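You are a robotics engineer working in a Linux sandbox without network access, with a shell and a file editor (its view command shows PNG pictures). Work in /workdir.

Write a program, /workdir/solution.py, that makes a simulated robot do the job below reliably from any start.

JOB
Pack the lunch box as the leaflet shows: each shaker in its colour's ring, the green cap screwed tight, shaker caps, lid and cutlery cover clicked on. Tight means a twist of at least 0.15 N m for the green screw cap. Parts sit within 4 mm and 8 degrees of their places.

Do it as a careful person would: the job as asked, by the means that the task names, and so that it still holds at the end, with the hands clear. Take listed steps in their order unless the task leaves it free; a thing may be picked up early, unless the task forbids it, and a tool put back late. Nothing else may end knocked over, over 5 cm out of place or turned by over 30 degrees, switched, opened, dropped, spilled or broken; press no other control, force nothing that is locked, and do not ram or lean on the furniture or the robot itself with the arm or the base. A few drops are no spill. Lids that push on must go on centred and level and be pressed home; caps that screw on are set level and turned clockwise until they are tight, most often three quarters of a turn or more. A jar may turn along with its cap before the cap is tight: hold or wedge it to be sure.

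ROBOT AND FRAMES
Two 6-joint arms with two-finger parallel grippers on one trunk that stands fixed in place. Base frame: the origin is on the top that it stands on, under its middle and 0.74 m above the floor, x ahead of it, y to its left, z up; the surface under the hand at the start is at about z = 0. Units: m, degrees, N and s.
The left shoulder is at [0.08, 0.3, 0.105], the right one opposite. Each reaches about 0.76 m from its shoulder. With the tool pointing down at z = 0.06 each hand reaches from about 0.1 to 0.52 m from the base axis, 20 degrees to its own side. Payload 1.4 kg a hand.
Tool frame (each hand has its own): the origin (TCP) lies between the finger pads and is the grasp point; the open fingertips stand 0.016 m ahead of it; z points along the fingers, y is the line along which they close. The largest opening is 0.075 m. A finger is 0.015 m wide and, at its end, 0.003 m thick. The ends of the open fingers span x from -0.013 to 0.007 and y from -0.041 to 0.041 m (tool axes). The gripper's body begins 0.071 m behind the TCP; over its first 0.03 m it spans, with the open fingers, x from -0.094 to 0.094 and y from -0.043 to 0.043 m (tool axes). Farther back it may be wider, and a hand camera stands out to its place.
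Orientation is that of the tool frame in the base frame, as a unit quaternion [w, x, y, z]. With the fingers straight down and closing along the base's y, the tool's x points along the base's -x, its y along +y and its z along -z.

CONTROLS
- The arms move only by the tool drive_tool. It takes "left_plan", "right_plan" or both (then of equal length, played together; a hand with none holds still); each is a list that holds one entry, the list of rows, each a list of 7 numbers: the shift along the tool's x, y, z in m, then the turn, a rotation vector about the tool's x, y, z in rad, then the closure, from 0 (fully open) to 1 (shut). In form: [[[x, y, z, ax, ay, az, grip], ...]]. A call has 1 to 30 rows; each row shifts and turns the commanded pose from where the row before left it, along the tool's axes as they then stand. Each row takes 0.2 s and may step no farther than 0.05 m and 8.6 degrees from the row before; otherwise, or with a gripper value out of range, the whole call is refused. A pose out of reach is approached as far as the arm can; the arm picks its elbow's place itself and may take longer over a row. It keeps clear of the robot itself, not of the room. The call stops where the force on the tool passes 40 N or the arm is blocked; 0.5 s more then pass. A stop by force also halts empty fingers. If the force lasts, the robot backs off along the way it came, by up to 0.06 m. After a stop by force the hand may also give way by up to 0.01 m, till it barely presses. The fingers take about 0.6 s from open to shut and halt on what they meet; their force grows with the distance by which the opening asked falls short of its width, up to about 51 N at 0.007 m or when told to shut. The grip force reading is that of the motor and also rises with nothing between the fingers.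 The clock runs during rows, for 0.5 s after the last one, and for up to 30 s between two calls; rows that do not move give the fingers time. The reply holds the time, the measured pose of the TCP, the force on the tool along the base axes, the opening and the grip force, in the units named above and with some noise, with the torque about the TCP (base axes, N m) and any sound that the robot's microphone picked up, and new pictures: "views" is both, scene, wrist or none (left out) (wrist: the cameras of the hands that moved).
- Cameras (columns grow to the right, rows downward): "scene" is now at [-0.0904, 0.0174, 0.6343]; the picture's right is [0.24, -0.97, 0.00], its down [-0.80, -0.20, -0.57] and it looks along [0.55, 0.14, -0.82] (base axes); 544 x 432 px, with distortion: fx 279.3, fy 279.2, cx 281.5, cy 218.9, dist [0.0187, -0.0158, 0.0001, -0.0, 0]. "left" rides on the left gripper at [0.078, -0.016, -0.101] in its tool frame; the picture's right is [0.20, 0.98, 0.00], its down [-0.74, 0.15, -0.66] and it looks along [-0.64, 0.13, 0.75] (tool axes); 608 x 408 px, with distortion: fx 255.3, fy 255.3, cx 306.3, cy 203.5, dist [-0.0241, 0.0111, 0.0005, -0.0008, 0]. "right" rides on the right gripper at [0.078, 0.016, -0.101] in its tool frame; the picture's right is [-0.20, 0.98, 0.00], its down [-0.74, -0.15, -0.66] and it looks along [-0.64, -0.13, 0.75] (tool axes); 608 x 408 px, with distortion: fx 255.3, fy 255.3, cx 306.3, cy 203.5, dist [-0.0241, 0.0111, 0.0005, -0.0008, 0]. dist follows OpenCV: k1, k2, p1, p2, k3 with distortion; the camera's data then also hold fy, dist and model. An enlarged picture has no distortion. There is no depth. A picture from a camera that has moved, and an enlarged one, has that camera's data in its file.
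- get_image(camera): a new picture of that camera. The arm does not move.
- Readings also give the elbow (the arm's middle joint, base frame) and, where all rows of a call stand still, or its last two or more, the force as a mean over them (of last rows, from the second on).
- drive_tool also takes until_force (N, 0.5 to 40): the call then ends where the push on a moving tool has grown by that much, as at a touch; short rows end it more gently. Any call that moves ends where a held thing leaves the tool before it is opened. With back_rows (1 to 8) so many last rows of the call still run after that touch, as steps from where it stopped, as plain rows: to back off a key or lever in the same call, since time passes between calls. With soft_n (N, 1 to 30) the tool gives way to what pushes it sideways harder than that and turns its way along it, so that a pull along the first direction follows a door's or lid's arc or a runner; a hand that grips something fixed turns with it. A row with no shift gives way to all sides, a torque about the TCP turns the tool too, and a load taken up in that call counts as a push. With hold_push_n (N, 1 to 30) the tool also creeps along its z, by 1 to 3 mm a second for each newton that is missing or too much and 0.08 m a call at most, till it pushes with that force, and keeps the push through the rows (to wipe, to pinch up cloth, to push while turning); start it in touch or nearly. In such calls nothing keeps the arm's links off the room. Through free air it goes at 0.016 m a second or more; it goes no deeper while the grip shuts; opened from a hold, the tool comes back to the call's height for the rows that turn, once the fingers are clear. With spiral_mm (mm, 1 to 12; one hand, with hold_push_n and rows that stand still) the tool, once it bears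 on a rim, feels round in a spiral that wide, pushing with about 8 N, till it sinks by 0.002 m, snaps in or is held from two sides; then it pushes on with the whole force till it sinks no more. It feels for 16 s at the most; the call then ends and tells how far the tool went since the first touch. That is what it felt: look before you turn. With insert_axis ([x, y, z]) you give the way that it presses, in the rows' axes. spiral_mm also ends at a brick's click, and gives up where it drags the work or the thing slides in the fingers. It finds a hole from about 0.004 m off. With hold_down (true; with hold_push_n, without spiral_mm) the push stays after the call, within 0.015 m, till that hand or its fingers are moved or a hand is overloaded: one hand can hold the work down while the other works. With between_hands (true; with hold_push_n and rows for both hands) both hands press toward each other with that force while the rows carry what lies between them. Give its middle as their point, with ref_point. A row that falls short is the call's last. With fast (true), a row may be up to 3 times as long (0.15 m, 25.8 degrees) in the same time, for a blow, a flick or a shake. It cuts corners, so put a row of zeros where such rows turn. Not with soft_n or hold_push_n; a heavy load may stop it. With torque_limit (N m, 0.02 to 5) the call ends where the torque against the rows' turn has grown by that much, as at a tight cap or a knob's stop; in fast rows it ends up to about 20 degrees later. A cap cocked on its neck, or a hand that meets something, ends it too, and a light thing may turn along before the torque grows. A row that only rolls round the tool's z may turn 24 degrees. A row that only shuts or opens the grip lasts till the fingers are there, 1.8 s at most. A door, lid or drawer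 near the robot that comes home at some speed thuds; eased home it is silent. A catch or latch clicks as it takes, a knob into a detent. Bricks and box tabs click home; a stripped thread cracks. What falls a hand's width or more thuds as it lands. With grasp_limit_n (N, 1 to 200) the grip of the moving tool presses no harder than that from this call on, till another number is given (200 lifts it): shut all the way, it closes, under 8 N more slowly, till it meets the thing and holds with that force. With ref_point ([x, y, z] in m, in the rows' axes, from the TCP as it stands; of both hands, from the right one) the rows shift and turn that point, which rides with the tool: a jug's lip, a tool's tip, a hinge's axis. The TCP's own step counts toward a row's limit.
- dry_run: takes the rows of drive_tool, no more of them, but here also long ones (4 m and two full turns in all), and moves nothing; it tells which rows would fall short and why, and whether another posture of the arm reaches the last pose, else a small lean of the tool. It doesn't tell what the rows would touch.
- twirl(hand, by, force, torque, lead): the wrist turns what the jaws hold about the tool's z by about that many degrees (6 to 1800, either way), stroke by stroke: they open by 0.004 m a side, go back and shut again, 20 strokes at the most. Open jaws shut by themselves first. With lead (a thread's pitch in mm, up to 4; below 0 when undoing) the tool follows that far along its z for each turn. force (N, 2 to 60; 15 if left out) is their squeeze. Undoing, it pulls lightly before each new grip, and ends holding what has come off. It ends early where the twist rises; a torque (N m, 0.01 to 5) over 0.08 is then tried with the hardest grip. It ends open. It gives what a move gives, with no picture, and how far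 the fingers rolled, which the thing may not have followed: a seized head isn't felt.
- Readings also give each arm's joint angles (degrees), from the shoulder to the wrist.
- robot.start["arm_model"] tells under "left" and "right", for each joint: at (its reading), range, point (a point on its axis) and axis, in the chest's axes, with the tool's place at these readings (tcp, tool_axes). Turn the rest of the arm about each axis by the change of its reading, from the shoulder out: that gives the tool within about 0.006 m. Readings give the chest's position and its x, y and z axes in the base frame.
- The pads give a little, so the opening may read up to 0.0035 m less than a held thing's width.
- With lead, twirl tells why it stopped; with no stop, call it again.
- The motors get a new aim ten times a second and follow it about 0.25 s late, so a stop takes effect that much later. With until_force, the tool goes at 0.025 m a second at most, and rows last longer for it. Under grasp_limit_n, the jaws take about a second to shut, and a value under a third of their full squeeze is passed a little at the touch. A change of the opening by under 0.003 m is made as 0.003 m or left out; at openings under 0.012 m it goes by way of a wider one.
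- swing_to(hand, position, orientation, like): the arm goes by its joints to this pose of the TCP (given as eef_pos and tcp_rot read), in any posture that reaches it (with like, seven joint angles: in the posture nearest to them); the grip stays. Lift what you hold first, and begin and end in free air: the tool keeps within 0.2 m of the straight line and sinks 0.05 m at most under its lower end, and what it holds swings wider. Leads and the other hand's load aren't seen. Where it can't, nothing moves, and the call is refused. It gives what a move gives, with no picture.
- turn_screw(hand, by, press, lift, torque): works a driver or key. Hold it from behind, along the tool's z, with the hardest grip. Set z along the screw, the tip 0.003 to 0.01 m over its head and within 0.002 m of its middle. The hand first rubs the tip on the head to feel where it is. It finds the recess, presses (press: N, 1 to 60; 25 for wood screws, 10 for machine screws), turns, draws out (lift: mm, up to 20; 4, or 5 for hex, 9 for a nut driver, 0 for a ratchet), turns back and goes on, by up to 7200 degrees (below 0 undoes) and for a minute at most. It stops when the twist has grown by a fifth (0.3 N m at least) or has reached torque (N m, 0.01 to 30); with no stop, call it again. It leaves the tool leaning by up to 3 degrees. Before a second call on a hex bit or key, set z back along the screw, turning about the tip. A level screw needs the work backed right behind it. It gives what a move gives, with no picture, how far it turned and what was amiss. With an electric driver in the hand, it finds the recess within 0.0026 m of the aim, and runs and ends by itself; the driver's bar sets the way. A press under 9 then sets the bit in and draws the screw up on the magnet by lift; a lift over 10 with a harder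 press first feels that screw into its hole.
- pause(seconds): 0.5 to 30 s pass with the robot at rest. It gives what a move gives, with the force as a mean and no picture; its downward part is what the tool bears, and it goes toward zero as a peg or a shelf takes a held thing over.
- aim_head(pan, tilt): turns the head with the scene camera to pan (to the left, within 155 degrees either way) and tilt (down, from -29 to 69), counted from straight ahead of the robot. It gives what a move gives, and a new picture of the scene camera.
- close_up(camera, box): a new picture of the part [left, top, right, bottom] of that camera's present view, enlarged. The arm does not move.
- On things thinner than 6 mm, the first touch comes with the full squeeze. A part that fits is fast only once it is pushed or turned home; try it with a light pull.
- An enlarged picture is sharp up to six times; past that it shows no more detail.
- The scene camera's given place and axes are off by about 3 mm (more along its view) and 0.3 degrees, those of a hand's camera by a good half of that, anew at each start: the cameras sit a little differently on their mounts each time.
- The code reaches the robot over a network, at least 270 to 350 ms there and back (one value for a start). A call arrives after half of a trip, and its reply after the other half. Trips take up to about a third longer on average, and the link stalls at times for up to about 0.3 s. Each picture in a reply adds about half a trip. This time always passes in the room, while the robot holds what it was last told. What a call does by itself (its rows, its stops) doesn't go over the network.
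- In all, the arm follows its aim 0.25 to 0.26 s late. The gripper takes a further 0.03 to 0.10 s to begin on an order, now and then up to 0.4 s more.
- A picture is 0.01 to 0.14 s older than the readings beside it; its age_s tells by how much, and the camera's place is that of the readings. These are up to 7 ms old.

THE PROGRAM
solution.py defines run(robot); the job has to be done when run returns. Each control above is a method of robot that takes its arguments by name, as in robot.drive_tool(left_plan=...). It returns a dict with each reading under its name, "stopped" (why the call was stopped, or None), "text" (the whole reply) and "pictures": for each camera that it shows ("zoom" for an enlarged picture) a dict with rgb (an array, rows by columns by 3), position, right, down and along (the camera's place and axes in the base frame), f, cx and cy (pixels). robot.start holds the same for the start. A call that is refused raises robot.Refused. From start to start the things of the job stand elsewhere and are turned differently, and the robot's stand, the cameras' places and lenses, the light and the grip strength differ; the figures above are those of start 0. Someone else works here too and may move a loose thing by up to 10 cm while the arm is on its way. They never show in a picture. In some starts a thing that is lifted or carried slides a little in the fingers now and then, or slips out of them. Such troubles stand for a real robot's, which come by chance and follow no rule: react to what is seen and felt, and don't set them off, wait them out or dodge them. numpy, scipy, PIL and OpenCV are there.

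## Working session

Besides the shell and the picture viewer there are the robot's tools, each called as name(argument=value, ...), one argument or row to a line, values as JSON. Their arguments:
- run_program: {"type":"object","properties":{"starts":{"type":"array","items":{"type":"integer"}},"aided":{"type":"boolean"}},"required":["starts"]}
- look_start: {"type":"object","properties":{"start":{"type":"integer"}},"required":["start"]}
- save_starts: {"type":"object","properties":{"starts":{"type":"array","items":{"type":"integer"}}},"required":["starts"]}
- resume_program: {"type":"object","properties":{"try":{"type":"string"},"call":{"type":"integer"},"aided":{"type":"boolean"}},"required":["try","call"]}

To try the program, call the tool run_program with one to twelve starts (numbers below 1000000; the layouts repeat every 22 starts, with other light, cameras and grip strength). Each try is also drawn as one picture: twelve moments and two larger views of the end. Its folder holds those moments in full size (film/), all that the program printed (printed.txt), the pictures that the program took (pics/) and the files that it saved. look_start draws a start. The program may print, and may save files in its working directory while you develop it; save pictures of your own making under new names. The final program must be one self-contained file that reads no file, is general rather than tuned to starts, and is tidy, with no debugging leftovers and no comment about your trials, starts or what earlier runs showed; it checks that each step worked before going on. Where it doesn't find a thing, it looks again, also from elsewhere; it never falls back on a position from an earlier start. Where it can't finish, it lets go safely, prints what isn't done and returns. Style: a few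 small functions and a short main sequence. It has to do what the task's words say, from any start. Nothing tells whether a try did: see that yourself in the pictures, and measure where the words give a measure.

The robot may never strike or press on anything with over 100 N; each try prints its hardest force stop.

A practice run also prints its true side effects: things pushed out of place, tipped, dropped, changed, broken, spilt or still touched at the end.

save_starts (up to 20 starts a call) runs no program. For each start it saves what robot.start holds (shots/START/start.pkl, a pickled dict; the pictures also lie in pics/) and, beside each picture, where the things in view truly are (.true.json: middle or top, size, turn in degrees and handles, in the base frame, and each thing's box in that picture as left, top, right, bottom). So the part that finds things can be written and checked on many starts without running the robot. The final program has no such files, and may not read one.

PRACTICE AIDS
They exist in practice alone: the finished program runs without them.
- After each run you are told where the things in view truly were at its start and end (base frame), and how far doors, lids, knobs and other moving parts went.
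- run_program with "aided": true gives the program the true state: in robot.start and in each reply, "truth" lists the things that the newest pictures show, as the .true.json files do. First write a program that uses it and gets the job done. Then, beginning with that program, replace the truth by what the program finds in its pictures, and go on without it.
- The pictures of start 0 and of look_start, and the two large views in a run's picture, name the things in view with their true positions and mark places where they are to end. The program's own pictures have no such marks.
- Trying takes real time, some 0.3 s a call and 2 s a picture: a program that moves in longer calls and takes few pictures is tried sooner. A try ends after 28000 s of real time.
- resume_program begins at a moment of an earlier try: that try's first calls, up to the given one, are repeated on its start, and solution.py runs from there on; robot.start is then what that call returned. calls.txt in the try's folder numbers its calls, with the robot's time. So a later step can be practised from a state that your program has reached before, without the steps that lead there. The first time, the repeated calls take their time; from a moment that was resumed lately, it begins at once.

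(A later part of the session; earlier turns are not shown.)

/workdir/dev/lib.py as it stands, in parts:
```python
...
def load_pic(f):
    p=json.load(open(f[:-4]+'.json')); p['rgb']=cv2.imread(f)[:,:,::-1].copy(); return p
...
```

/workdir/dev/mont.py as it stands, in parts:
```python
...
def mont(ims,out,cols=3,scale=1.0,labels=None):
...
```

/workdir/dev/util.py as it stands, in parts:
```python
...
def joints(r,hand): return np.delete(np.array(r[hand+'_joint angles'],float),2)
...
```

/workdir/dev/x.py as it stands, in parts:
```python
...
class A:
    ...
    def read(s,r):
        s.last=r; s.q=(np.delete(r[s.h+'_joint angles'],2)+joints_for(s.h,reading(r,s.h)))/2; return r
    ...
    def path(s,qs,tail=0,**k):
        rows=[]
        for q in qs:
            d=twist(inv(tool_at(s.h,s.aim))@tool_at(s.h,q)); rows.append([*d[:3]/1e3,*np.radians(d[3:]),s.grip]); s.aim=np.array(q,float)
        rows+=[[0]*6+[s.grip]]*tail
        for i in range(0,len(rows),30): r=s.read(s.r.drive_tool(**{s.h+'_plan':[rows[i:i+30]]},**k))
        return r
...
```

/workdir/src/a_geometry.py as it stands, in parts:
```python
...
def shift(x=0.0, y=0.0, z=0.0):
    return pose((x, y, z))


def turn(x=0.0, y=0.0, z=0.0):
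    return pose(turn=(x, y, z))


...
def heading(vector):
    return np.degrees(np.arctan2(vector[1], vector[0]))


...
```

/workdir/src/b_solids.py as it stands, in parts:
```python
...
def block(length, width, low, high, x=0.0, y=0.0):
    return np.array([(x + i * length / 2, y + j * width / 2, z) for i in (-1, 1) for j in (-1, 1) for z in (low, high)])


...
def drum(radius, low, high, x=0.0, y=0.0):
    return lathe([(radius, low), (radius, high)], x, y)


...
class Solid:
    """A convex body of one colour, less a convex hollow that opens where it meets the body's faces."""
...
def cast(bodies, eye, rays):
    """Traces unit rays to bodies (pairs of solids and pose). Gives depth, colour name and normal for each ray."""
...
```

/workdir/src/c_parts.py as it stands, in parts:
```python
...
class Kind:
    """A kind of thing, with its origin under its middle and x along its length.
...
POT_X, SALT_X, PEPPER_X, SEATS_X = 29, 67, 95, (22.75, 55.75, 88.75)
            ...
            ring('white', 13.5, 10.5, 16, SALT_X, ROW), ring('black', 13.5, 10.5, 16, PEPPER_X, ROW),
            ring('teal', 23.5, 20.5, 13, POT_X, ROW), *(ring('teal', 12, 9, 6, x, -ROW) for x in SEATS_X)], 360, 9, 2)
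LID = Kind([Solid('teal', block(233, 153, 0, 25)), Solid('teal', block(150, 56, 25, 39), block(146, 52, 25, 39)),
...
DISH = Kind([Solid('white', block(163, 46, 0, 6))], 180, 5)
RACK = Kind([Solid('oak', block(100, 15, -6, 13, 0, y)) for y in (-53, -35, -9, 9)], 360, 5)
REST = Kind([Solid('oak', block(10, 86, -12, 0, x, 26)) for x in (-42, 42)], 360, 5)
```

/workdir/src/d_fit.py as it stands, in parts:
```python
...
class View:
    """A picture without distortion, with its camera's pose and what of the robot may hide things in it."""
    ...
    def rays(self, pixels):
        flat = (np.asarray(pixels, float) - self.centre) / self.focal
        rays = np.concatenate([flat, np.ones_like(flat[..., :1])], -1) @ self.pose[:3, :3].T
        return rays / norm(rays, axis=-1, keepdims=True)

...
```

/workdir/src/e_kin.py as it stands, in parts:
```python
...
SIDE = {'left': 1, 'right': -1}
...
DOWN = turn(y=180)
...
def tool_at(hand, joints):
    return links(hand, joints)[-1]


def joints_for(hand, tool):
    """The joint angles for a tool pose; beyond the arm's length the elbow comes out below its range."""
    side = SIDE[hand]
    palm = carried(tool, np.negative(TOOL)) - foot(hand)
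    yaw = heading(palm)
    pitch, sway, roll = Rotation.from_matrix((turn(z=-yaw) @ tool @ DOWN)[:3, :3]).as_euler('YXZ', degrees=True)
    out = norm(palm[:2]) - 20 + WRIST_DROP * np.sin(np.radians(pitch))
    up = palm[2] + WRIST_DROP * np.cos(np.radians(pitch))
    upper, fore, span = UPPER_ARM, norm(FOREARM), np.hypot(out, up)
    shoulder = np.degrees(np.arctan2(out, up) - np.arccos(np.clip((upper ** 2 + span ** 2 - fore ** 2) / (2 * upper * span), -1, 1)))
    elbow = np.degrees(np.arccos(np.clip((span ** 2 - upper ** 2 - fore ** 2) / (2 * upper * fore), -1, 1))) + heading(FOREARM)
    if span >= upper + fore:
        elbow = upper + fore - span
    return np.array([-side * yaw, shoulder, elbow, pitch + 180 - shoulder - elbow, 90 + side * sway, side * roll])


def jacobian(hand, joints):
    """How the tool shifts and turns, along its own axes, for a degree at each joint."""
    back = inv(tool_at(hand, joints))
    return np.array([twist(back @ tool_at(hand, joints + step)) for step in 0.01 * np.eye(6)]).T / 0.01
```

```bash
cd /workdir; python3 - <<'E'
s=open('src/e_kin.py').read()
s=s.replace('''    pitch, sway, roll = Rotation.from_matrix((turn(z=-yaw) @ tool @ DOWN)[:3, :3]).as_euler('YXZ', degrees=True)
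''','''    axes = turn(z=-yaw) @ tool @ DOWN
    pitch, sway, roll = heading(axes[2::-2, 2]), -np.degrees(np.arcsin(axes[1, 2])), heading(axes[1, 1::-1])
''')
s=s[:s.index('def jacobian')]+'''def burden(joints):
    """The torque of the arm's own weight at each joint, in N m."""
    upper, fore, pitch = np.radians(np.cumsum(joints[1:4]) - (0, 90, 180))
    wrist = -1.6 * np.sin(pitch)
    elbow = wrist + 4.9 * np.cos(fore) + 1.45 * np.sin(fore)
    return np.array([0, elbow + 8.1 * np.sin(upper), elbow, wrist, 0.63 * np.cos(np.radians(joints[4])) * np.cos(pitch), 0])


def finger(side):
    """A finger's cross-sections from tip to root, its inner face at y = 0."""
    return [block(7 - back, thick, z, z, (7 + back) / 2, side * thick / 2)[::2]
            for z, back, thick in ((16, -5, 2.5), (-16, -37, 7.5), (-54, -75, 24), (-72, -96, 24))]


FINGERS = {side: [Solid('robot', np.vstack(finger(side)[:2])), Solid('robot', np.vstack(finger(side)[1:]))] for side in (-1, 1)}
PALM = [Solid('robot', block(106, 92, -95, -70, -43)), Solid('robot', drum(30, -200, -95, -44))]
LIMBS = [[Solid('robot', block(80, 80, -40, 304))], [Solid('robot', block(325, 76, -38, 98, 122))],
         [Solid('robot', block(130, 80, -105, 35, 30))]]
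STAND = [*(Solid('robot', points) for y in (-300, 300) for points in (drum(42, 0, 140, 60, y), block(72, 202, 0, 6, 60, y))),
         Solid('robot', drum(55, 0, 20)), Solid('robot', np.r_[drum(28, 0, 1), drum(28, 480, 481, -125)])]


def hand_points(hand, opening):
    """Points all over a hand, and how far to keep things from each."""
    points = []
    for z in (16, 11, 5, -1, -8, -16, -28, -40, -54):
        back, thick = z - 21, np.interp(z, (-54, -16, 16), (24, 7.5, 2.5))
        for x in np.linspace(7, back, 2 + int((7 - back) / (6.5 if z > -20 else 14))):
            points += [(x, side * (opening / 2 + thick), z, max(-z / 12, 0)) for side in (-1, 1)]
    points += [(x, y * max(40, opening / 2 + 20), -72, 12) for x in (-90, -44, 3) for y in (-1, 0, 1)]
    points = np.array([*points, (89, -16 * SIDE[hand], -116, 26), (40, -8 * SIDE[hand], -122, 14), (-44, 0, -130, 38)])
    return points[:, :3], points[:, 3]
'''
open('src/e_kin.py','w').write(s)
s=open('src/c_parts.py').read()
s=s.replace("RACK = Kind([Solid('oak', block(100, 15, -6, 13, 0, y)) for y in (-53, -35, -9, 9)], 360, 5)","RACK = Kind([Solid('oak', block(100, 15, 0, 19, 0, y)) for y in (-31, -13, 13, 31)], 180, 5)")
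s=s.replace("REST = Kind([Solid('oak', block(10, 86, -12, 0, x, 26)) for x in (-42, 42)], 360, 5)","REST = Kind([Solid('oak', block(10, 86, 0, 12, x)) for x in (-42, 42)], 180, 5)")
s=s.replace("for x in SEATS_X)], 360, 9, 2)","for x in SEATS_X)], 360, 9)")
open('src/c_parts.py','w').write(s)
E
cat > tmp/g4.py <<'E'
import sys; sys.path.insert(0,'/workdir/dev')
from lib import *
q=np.array([10,20,100,50,70,30.]); print(joints_for('left',tool_at('left',q)),joints_for('right',tool_at('right',q)),len(hand_points('left',30)[0]))
log=pickle.load(open('runs/011_start8/log.pkl','rb'))
O=[a[1:] for n,a,r in log if n=='note' and a[0]=='open']; F=sorted(glob.glob('runs/011_start8/pics/0*_left.png'))[1:]; ims=[]
for (o,T),f in list(zip(O,F))[::2]+[(O[-1],F[-1])]:
    v=View(load_pic(f)); B=[(FINGERS[s],T@shift(y=s*500*o)) for s in (-1,1)]+[(PALM,T)]
    g=np.stack(np.meshgrid(np.arange(608),np.arange(408)),-1).reshape(-1,2); m=np.isfinite(cast(B,v.eye,v.rays(g))[0]).reshape(408,608)
    im=cv2.convertScaleAbs(v.rgb,alpha=1.5); im[cv2.morphologyEx(np.uint8(m),cv2.MORPH_GRADIENT,np.ones((2,2)))>0]=(255,0,255); ims.append(im[110:])
mont(ims,'tmp/a.png',2,1.3)
E
python3 tmp/g4.py
```

```text
[ 10.  20. 100.  50.  70.  30.] [ 10.  20. 100.  50.  70.  30.] 116
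```

View /workdir/tmp/a.png

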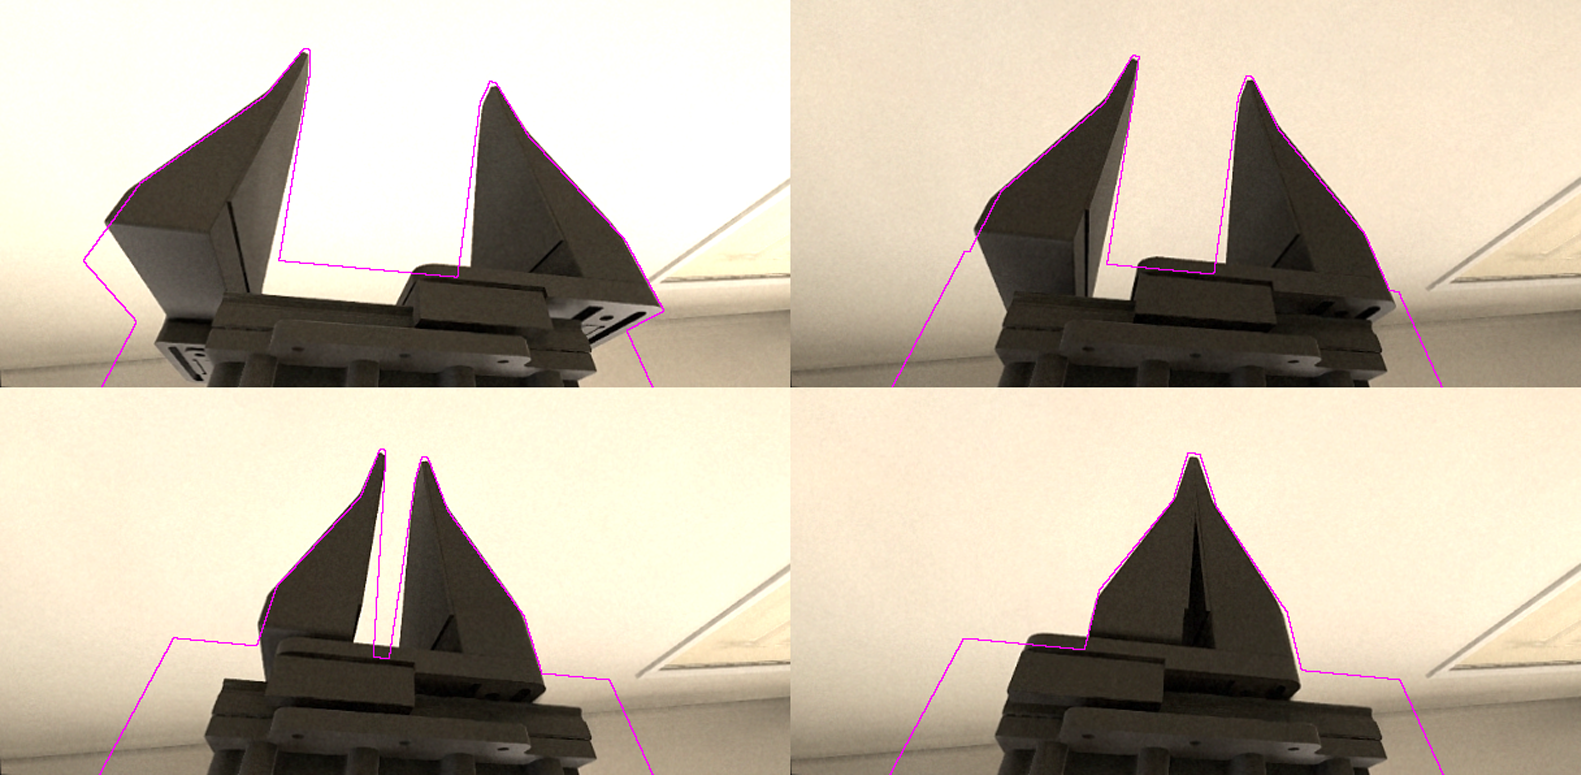

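```bash
cd /workdir; ls; wc -l src/*.py dev/*.py
```

```text
dev
pics
runs
shots
solution.py
src
start0
tmp
   53 src/a_geometry.py
  113 src/b_solids.py
   86 src/c_parts.py
  189 src/d_fit.py
   77 src/e_kin.py
   68 src/f_search.py
   49 dev/kin.py
   27 dev/lib.py
   30 dev/mont.py
   13 dev/rect.py
   41 dev/util.py
   32 dev/x.py
  778 total
```

```bash
cd /workdir; cat src/a_geometry.py src/b_solids.py src/c_parts.py
```

```text
"""Packs the lunch box as its leaflet shows. Lengths are in mm, angles in degrees; a pose is a 4 x 4 matrix."""
import cv2
import numpy as np
from numpy.linalg import inv, norm
from scipy.spatial import ConvexHull
from scipy.spatial.transform import Rotation

cv2.setNumThreads(1)


# ---------------------------------------------------------------- poses

def pose(shift=(0, 0, 0), turn=(0, 0, 0)):
    """The pose with this shift and this rotation vector."""
    result = np.eye(4)
    result[:3, :3] = cv2.Rodrigues(np.radians(np.asarray(turn, float)))[0]
    result[:3, 3] = shift
    return result


def shift(x=0.0, y=0.0, z=0.0):
    return pose((x, y, z))


def turn(x=0.0, y=0.0, z=0.0):
    return pose(turn=(x, y, z))


def twist(of):
    """The shift and the rotation vector of a pose, as six numbers."""
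    return np.r_[of[:3, 3], Rotation.from_matrix(of[:3, :3]).as_rotvec(degrees=True)]


def carried(by, points):
    return np.asarray(points, float) @ by[:3, :3].T + by[:3, 3]


def heading(vector):
    return np.degrees(np.arctan2(vector[1], vector[0]))


def wrapped(angle, period=360.0):
    return (angle + period / 2) % period - period / 2


def lean(of):
    """The angle between a pose's z axis and the upright."""
    return np.degrees(np.arccos(np.clip(of[2, 2], -1, 1)))


def level(of, z=None):
    """The upright pose at the same place and with the same heading."""
    return pose((of[0, 3], of[1, 3], of[2, 3] if z is None else z), (0, 0, heading(of[:, 0])))
# ---------------------------------------------------------------- solids

def block(length, width, low, high, x=0.0, y=0.0):
    return np.array([(x + i * length / 2, y + j * width / 2, z) for i in (-1, 1) for j in (-1, 1) for z in (low, high)])


def lathe(profile, x=0.0, y=0.0, sides=24):
    """The points of a round body, from pairs of radius and height."""
    angle = np.arange(sides) * 2 * np.pi / sides
    return np.vstack([np.c_[x + r * np.cos(angle), y + r * np.sin(angle), np.full(sides, z)] for r, z in profile])


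def drum(radius, low, high, x=0.0, y=0.0):
    return lathe([(radius, low), (radius, high)], x, y)


def globe(radius):
    return lathe([(radius * np.cos(a), radius * np.sin(a)) for a in np.radians(np.arange(-81, 82, 18))], sides=20)


def rounded(length, width, low, high, radius, x=0.0, y=0.0):
    """A block with all edges rounded."""
    corners = block(length - 2 * radius, width - 2 * radius, low + radius, high - radius, x, y)
    bulge = lathe([(radius * np.cos(a), radius * np.sin(a)) for a in np.radians([-90, -60, -30, 0, 30, 60, 90])], sides=12)
    return (corners[:, None] + bulge).reshape(-1, 3)


class Solid:
    """A convex body of one colour, less a convex hollow that opens where it meets the body's faces."""

    def __init__(self, colour, points, hollow=None):
        self.colour = colour
        self.points = np.asarray(points, float)
        self.middle = (self.points.min(0) + self.points.max(0)) / 2
        self.radius = norm(self.points - self.middle, axis=1).max()
        hulls = [ConvexHull(p) for p in (points, hollow) if p is not None]
        self.planes = [np.unique(hull.equations.round(5), axis=0) for hull in hulls]
        self.edges = np.concatenate([self._edges(hull) for hull in hulls])
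        if hollow is not None:
            outer, inner = self.planes
            self.planes[1] = inner[norm(inner[:, None] - outer, axis=2).min(1) > 1e-3]

    @staticmethod
    def _edges(hull):
        """For each edge: its two ends and the normals of its two faces."""
        face, corner = np.nonzero(hull.neighbors > np.arange(len(hull.neighbors))[:, None])
        ends = [hull.points[hull.simplices[face, (corner + k) % 3]] for k in (1, 2)]
        normals = [hull.equations[face, :3], hull.equations[hull.neighbors[face, corner], :3]]
        return np.stack(ends + normals, 1)[(normals[0] * normals[1]).sum(1) < 0.9999]

    @staticmethod
    def _span(planes, eye, rays):
        """Where rays enter and leave a convex hull, and the faces there."""
        slope = rays @ planes[:, :3].T
        reach = -(planes[:, :3] @ eye + planes[:, 3]) / np.where(slope == 0, 1e-12, slope)
        enter, leave = np.where(slope < 0, reach, -np.inf), np.where(slope >= 0, reach, np.inf)
        return enter.max(1), leave.min(1), planes[enter.argmax(1), :3], -planes[leave.argmin(1), :3]

    def hit(self, eye, rays):
        """How far unit rays go to this solid (infinite where they miss it), and its normal there."""
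        depth, normal = np.full(len(rays), np.inf), np.zeros((len(rays), 3))
        way = self.middle - eye
        near = way @ way - (rays @ way) ** 2 < self.radius ** 2
        if near.any():
            enter, leave, facing, _ = self._span(self.planes[0], eye, rays[near])
            if len(self.planes) > 1:
                first, last, _, inner = self._span(self.planes[1], eye, rays[near])
                through = (first <= enter + 0.01) & (last > enter)
                enter, facing = np.where(through, last, enter), np.where(through[:, None], inner, facing)
            depth[near], normal[near] = np.where((enter < leave - 0.01) & (enter > 0), enter, np.inf), facing
        return depth, normal

    def distance(self, points):
        """How far points lie outside this solid, at the least."""
        outside = [(points @ planes[:, :3].T + planes[:, 3]).max(-1) for planes in self.planes]
        return outside[0] if len(outside) == 1 else np.maximum(outside[0], -outside[1])

    def rim(self, count):
        """Points round the footprint: their places, their outward normals, and the solid's bottom and top there."""
        corners = self.points[ConvexHull(self.points[:, :2]).vertices, :2]
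        sides = np.roll(corners, -1, 0) - corners
        lengths = norm(sides, axis=1)
        ends = np.sqrt(lengths).cumsum()
        mark = (np.arange(count) + 0.5) * ends[-1] / count
        side = np.searchsorted(ends, mark)
        places = corners[side] + sides[side] * (1 - (ends[side] - mark) / np.sqrt(lengths[side]))[:, None]
        normals = sides[side, ::-1] * (1, -1) / lengths[side, None]
        spans = [self._span(self.planes[0], np.r_[point, 0], np.array([[0, 0, 1.0]]))[:2] for point in places - 1.2 * normals]
        return places, normals, np.array(spans)[..., 0]


def cast(bodies, eye, rays):
    """Traces unit rays to bodies (pairs of solids and pose). Gives depth, colour name and normal for each ray."""
    depth, colour, normal = np.full(len(rays), np.inf), np.full(len(rays), 'wood', 'U8'), np.zeros((len(rays), 3))
    for solids, at in bodies:
        own_eye, own_rays = carried(inv(at), eye), rays @ at[:3, :3]
        for solid in solids:
            reach, facing = solid.hit(own_eye, own_rays)
            nearer = reach < depth
            depth[nearer], colour[nearer], normal[nearer] = reach[nearer], solid.colour, facing[nearer] @ at[:3, :3].T
    return depth, colour, normal


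def clearance(points, margins, bodies):
    """For each set of points: how far all of them keep from the table and from the bodies, beyond their margins."""
    gaps = points[..., 2] - margins + 8
    for solids, at in bodies:
        for solid in solids:
            near = ((points - carried(at, solid.middle)) ** 2).sum(-1) < (solid.radius + margins + 20) ** 2
            if near.any():
                apart = solid.distance(carried(inv(at), points[near])) - np.broadcast_to(margins, near.shape)[near]
                gaps[near] = np.minimum(gaps[near], apart)
    return np.minimum(gaps.min(-1), 20)
# ---------------------------------------------------------------- parts

# For each colour: its tint less that of the table's wood, and how much that varies.
COLOURS = {
    'wood': ((0, 0, 0), (0.45, 0.04, 0.06)),
    'teal': ((-0.5, -0.85, 0.27), (0.6, 0.22, 0.08)),
    'white': ((0.25, -0.12, 0.21), (0.3, 0.04, 0.05)),
    'black': ((-1.3, -0.08, 0.17), (0.3, 0.1, 0.1)),
    'steel': ((-0.27, -0.11, 0.18), (0.2, 0.04, 0.05)),
    'green': ((-0.33, -0.55, -0.65), (0.4, 0.12, 0.2)),
    'orange': ((-0.29, 0.43, -0.58), (0.4, 0.08, 0.2)),
    'tomato': ((-0.33, 0.18, -1.2), (0.4, 0.06, 0.3)),
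    'blue': ((-0.15, -0.62, 0.65), (0.4, 0.14, 0.12)),
    'yellow': ((-0.1, 0.02, -0.39), (0.3, 0.1, 0.11)),
    'amber': ((-0.69, 0.1, -0.6), (0.3, 0.05, 0.18)),
    'slate': ((-0.23, -0.21, 0.47), (0.35, 0.06, 0.06)),
    'walnut': ((-1.0, 0.18, -0.15), (0.3, 0.06, 0.08)),
    'oak': ((-0.4, 0.06, -0.12), (0.3, 0.05, 0.08)),
    'robot': ((-1.2, -0.1, 0.2), (0.4, 0.1, 0.1)),
}


class Kind:
    """A kind of thing, with its origin under its middle and x along its length.

    It looks the same after a turn by `period` (0: round). The first `telling` solids are those to search for, in
    steps of `step`. The fingers close along y on `width` with `force`, at one of the `holds` along x, and reach
    down to the height `tips`."""

    def __init__(self, solids, period, step, telling=1, width=0, tips=0, holds=(0,), force=25):
        self.solids, self.period, self.step = solids, period, step
        self.width, self.tips, self.holds, self.force = width, tips, holds, force
        self.rims = [(solid.colour, *solid.rim(32 // telling)) for solid in solids[:telling]]
        self.points = np.concatenate([solid.points for solid in solids])
        self.radius, self.height = norm(self.points[:, :2], axis=1).max(), self.points[:, 2].max()


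def ring(colour, outer, inner, top, x, y):
    return Solid(colour, drum(outer, FLOOR, top, x, y), drum(inner, FLOOR, top, x, y))


def shaker(colour):
    solids = [Solid(colour, drum(10, 0, 36)), Solid('steel', drum(8, 36, 43))]
    return Kind(solids, 0, 2.5, 2, width=20, tips=22)


def shaker_cap(colour):
    return Kind([Solid(colour, drum(12, 0, 12))], 0, 2.5, width=24, tips=2.5)


def cutlery(colour, head):
    solids = [Solid(colour, rounded(92.5, 9, 0, 8, 1.5, -21.25)), Solid(colour, head)]
    return Kind(solids, 360, 3, 2, width=9, tips=1, holds=(-12, 0), force=15)


def divider(length, notch, holds):
    solids = [Solid('white', block(length, 3, 0, 36), block(4, 3, notch, notch + 18))]
    return Kind(solids, 180, 5, width=3, tips=20, holds=holds)


FLOOR, ROW = 3, 35.75
POT_X, SALT_X, PEPPER_X, SEATS_X = 29, 67, 95, (22.75, 55.75, 88.75)
BOX = Kind([Solid('teal', block(226, 146, 0, 42), block(220, 140, FLOOR, 42)),
            ring('white', 13.5, 10.5, 16, SALT_X, ROW), ring('black', 13.5, 10.5, 16, PEPPER_X, ROW),
            ring('teal', 23.5, 20.5, 13, POT_X, ROW), *(ring('teal', 12, 9, 6, x, -ROW) for x in SEATS_X)], 360, 9)
LID = Kind([Solid('teal', block(233, 153, 0, 25)), Solid('teal', block(150, 56, 25, 39), block(146, 52, 25, 39)),
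            Solid('teal', block(146, 2, 25, 34))], 180, 9, width=56, tips=27.5, holds=(0,), force=50)
COVER = Kind([Solid('white', block(157, 63, 0, 9)), Solid('white', block(50, 12, 9, 21))], 180, 5, width=12, tips=11)
LONG_DIVIDER, SHORT_DIVIDER = divider(219, 18, (-45, 45)), divider(139, 0, (-32, 32))
ICE_PACK = Kind([Solid('blue', rounded(92, 46, 0, 36, 4))], 180, 5, width=46, tips=20, force=15)
FRITTATA = Kind([Solid('yellow', rounded(43, 43, 0, 30, 2.5))], 90, 4, width=43, tips=16, force=3)
TOMATO = Kind([Solid('tomato', globe(12) + (0, 0, 12))], 0, 2.5, width=24, tips=6, force=3)
POT = Kind([Solid('amber', drum(20, 0, 34)), Solid('white', drum(17.5, 34, 44), drum(14.5, 34, 44))], 0, 2.5, 2,
           width=40, tips=20, force=15)
SALT, PEPPER, WHITE_CAP, BLACK_CAP = shaker('white'), shaker('black'), shaker_cap('white'), shaker_cap('black')
GREEN_CAP = Kind([Solid('green', lathe([(21.2, 0), (21.2, 11.5), (18, 15)]))], 0, 3, width=43, tips=2.5)
SPOON = cutlery('green', drum(10, 2, 5) * (2.15, 1, 1) + (46, 0, 0))
FORK = cutlery('orange', np.r_[block(30, 20, 0, 3, 52.5), block(1, 9, 0, 3, 25.5)])

LEAFLET = Kind([Solid('teal', carried(turn(y=30), block(0.6, 94.5, 13, 75, -0.3, -150))),
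                Solid('white', [(x, y, z) for x, z in ((0, 0), (151, 262), (186, 0)) for y in (-213, 213)])], 360, 8)
BOARD = Kind([Solid('walnut', block(240, 226, 0, 10)), Solid('yellow', block(214, 200, 10, 40))], 180, 9)
TRAY = Kind([Solid('slate', block(146, 62, 0, 6))], 180, 6)
DISH = Kind([Solid('white', block(163, 46, 0, 6))], 180, 5)
RACK = Kind([Solid('oak', block(100, 15, 0, 19, 0, y)) for y in (-31, -13, 13, 31)], 180, 5)
REST = Kind([Solid('oak', block(10, 86, 0, 12, x)) for x in (-42, 42)], 180, 5)
```

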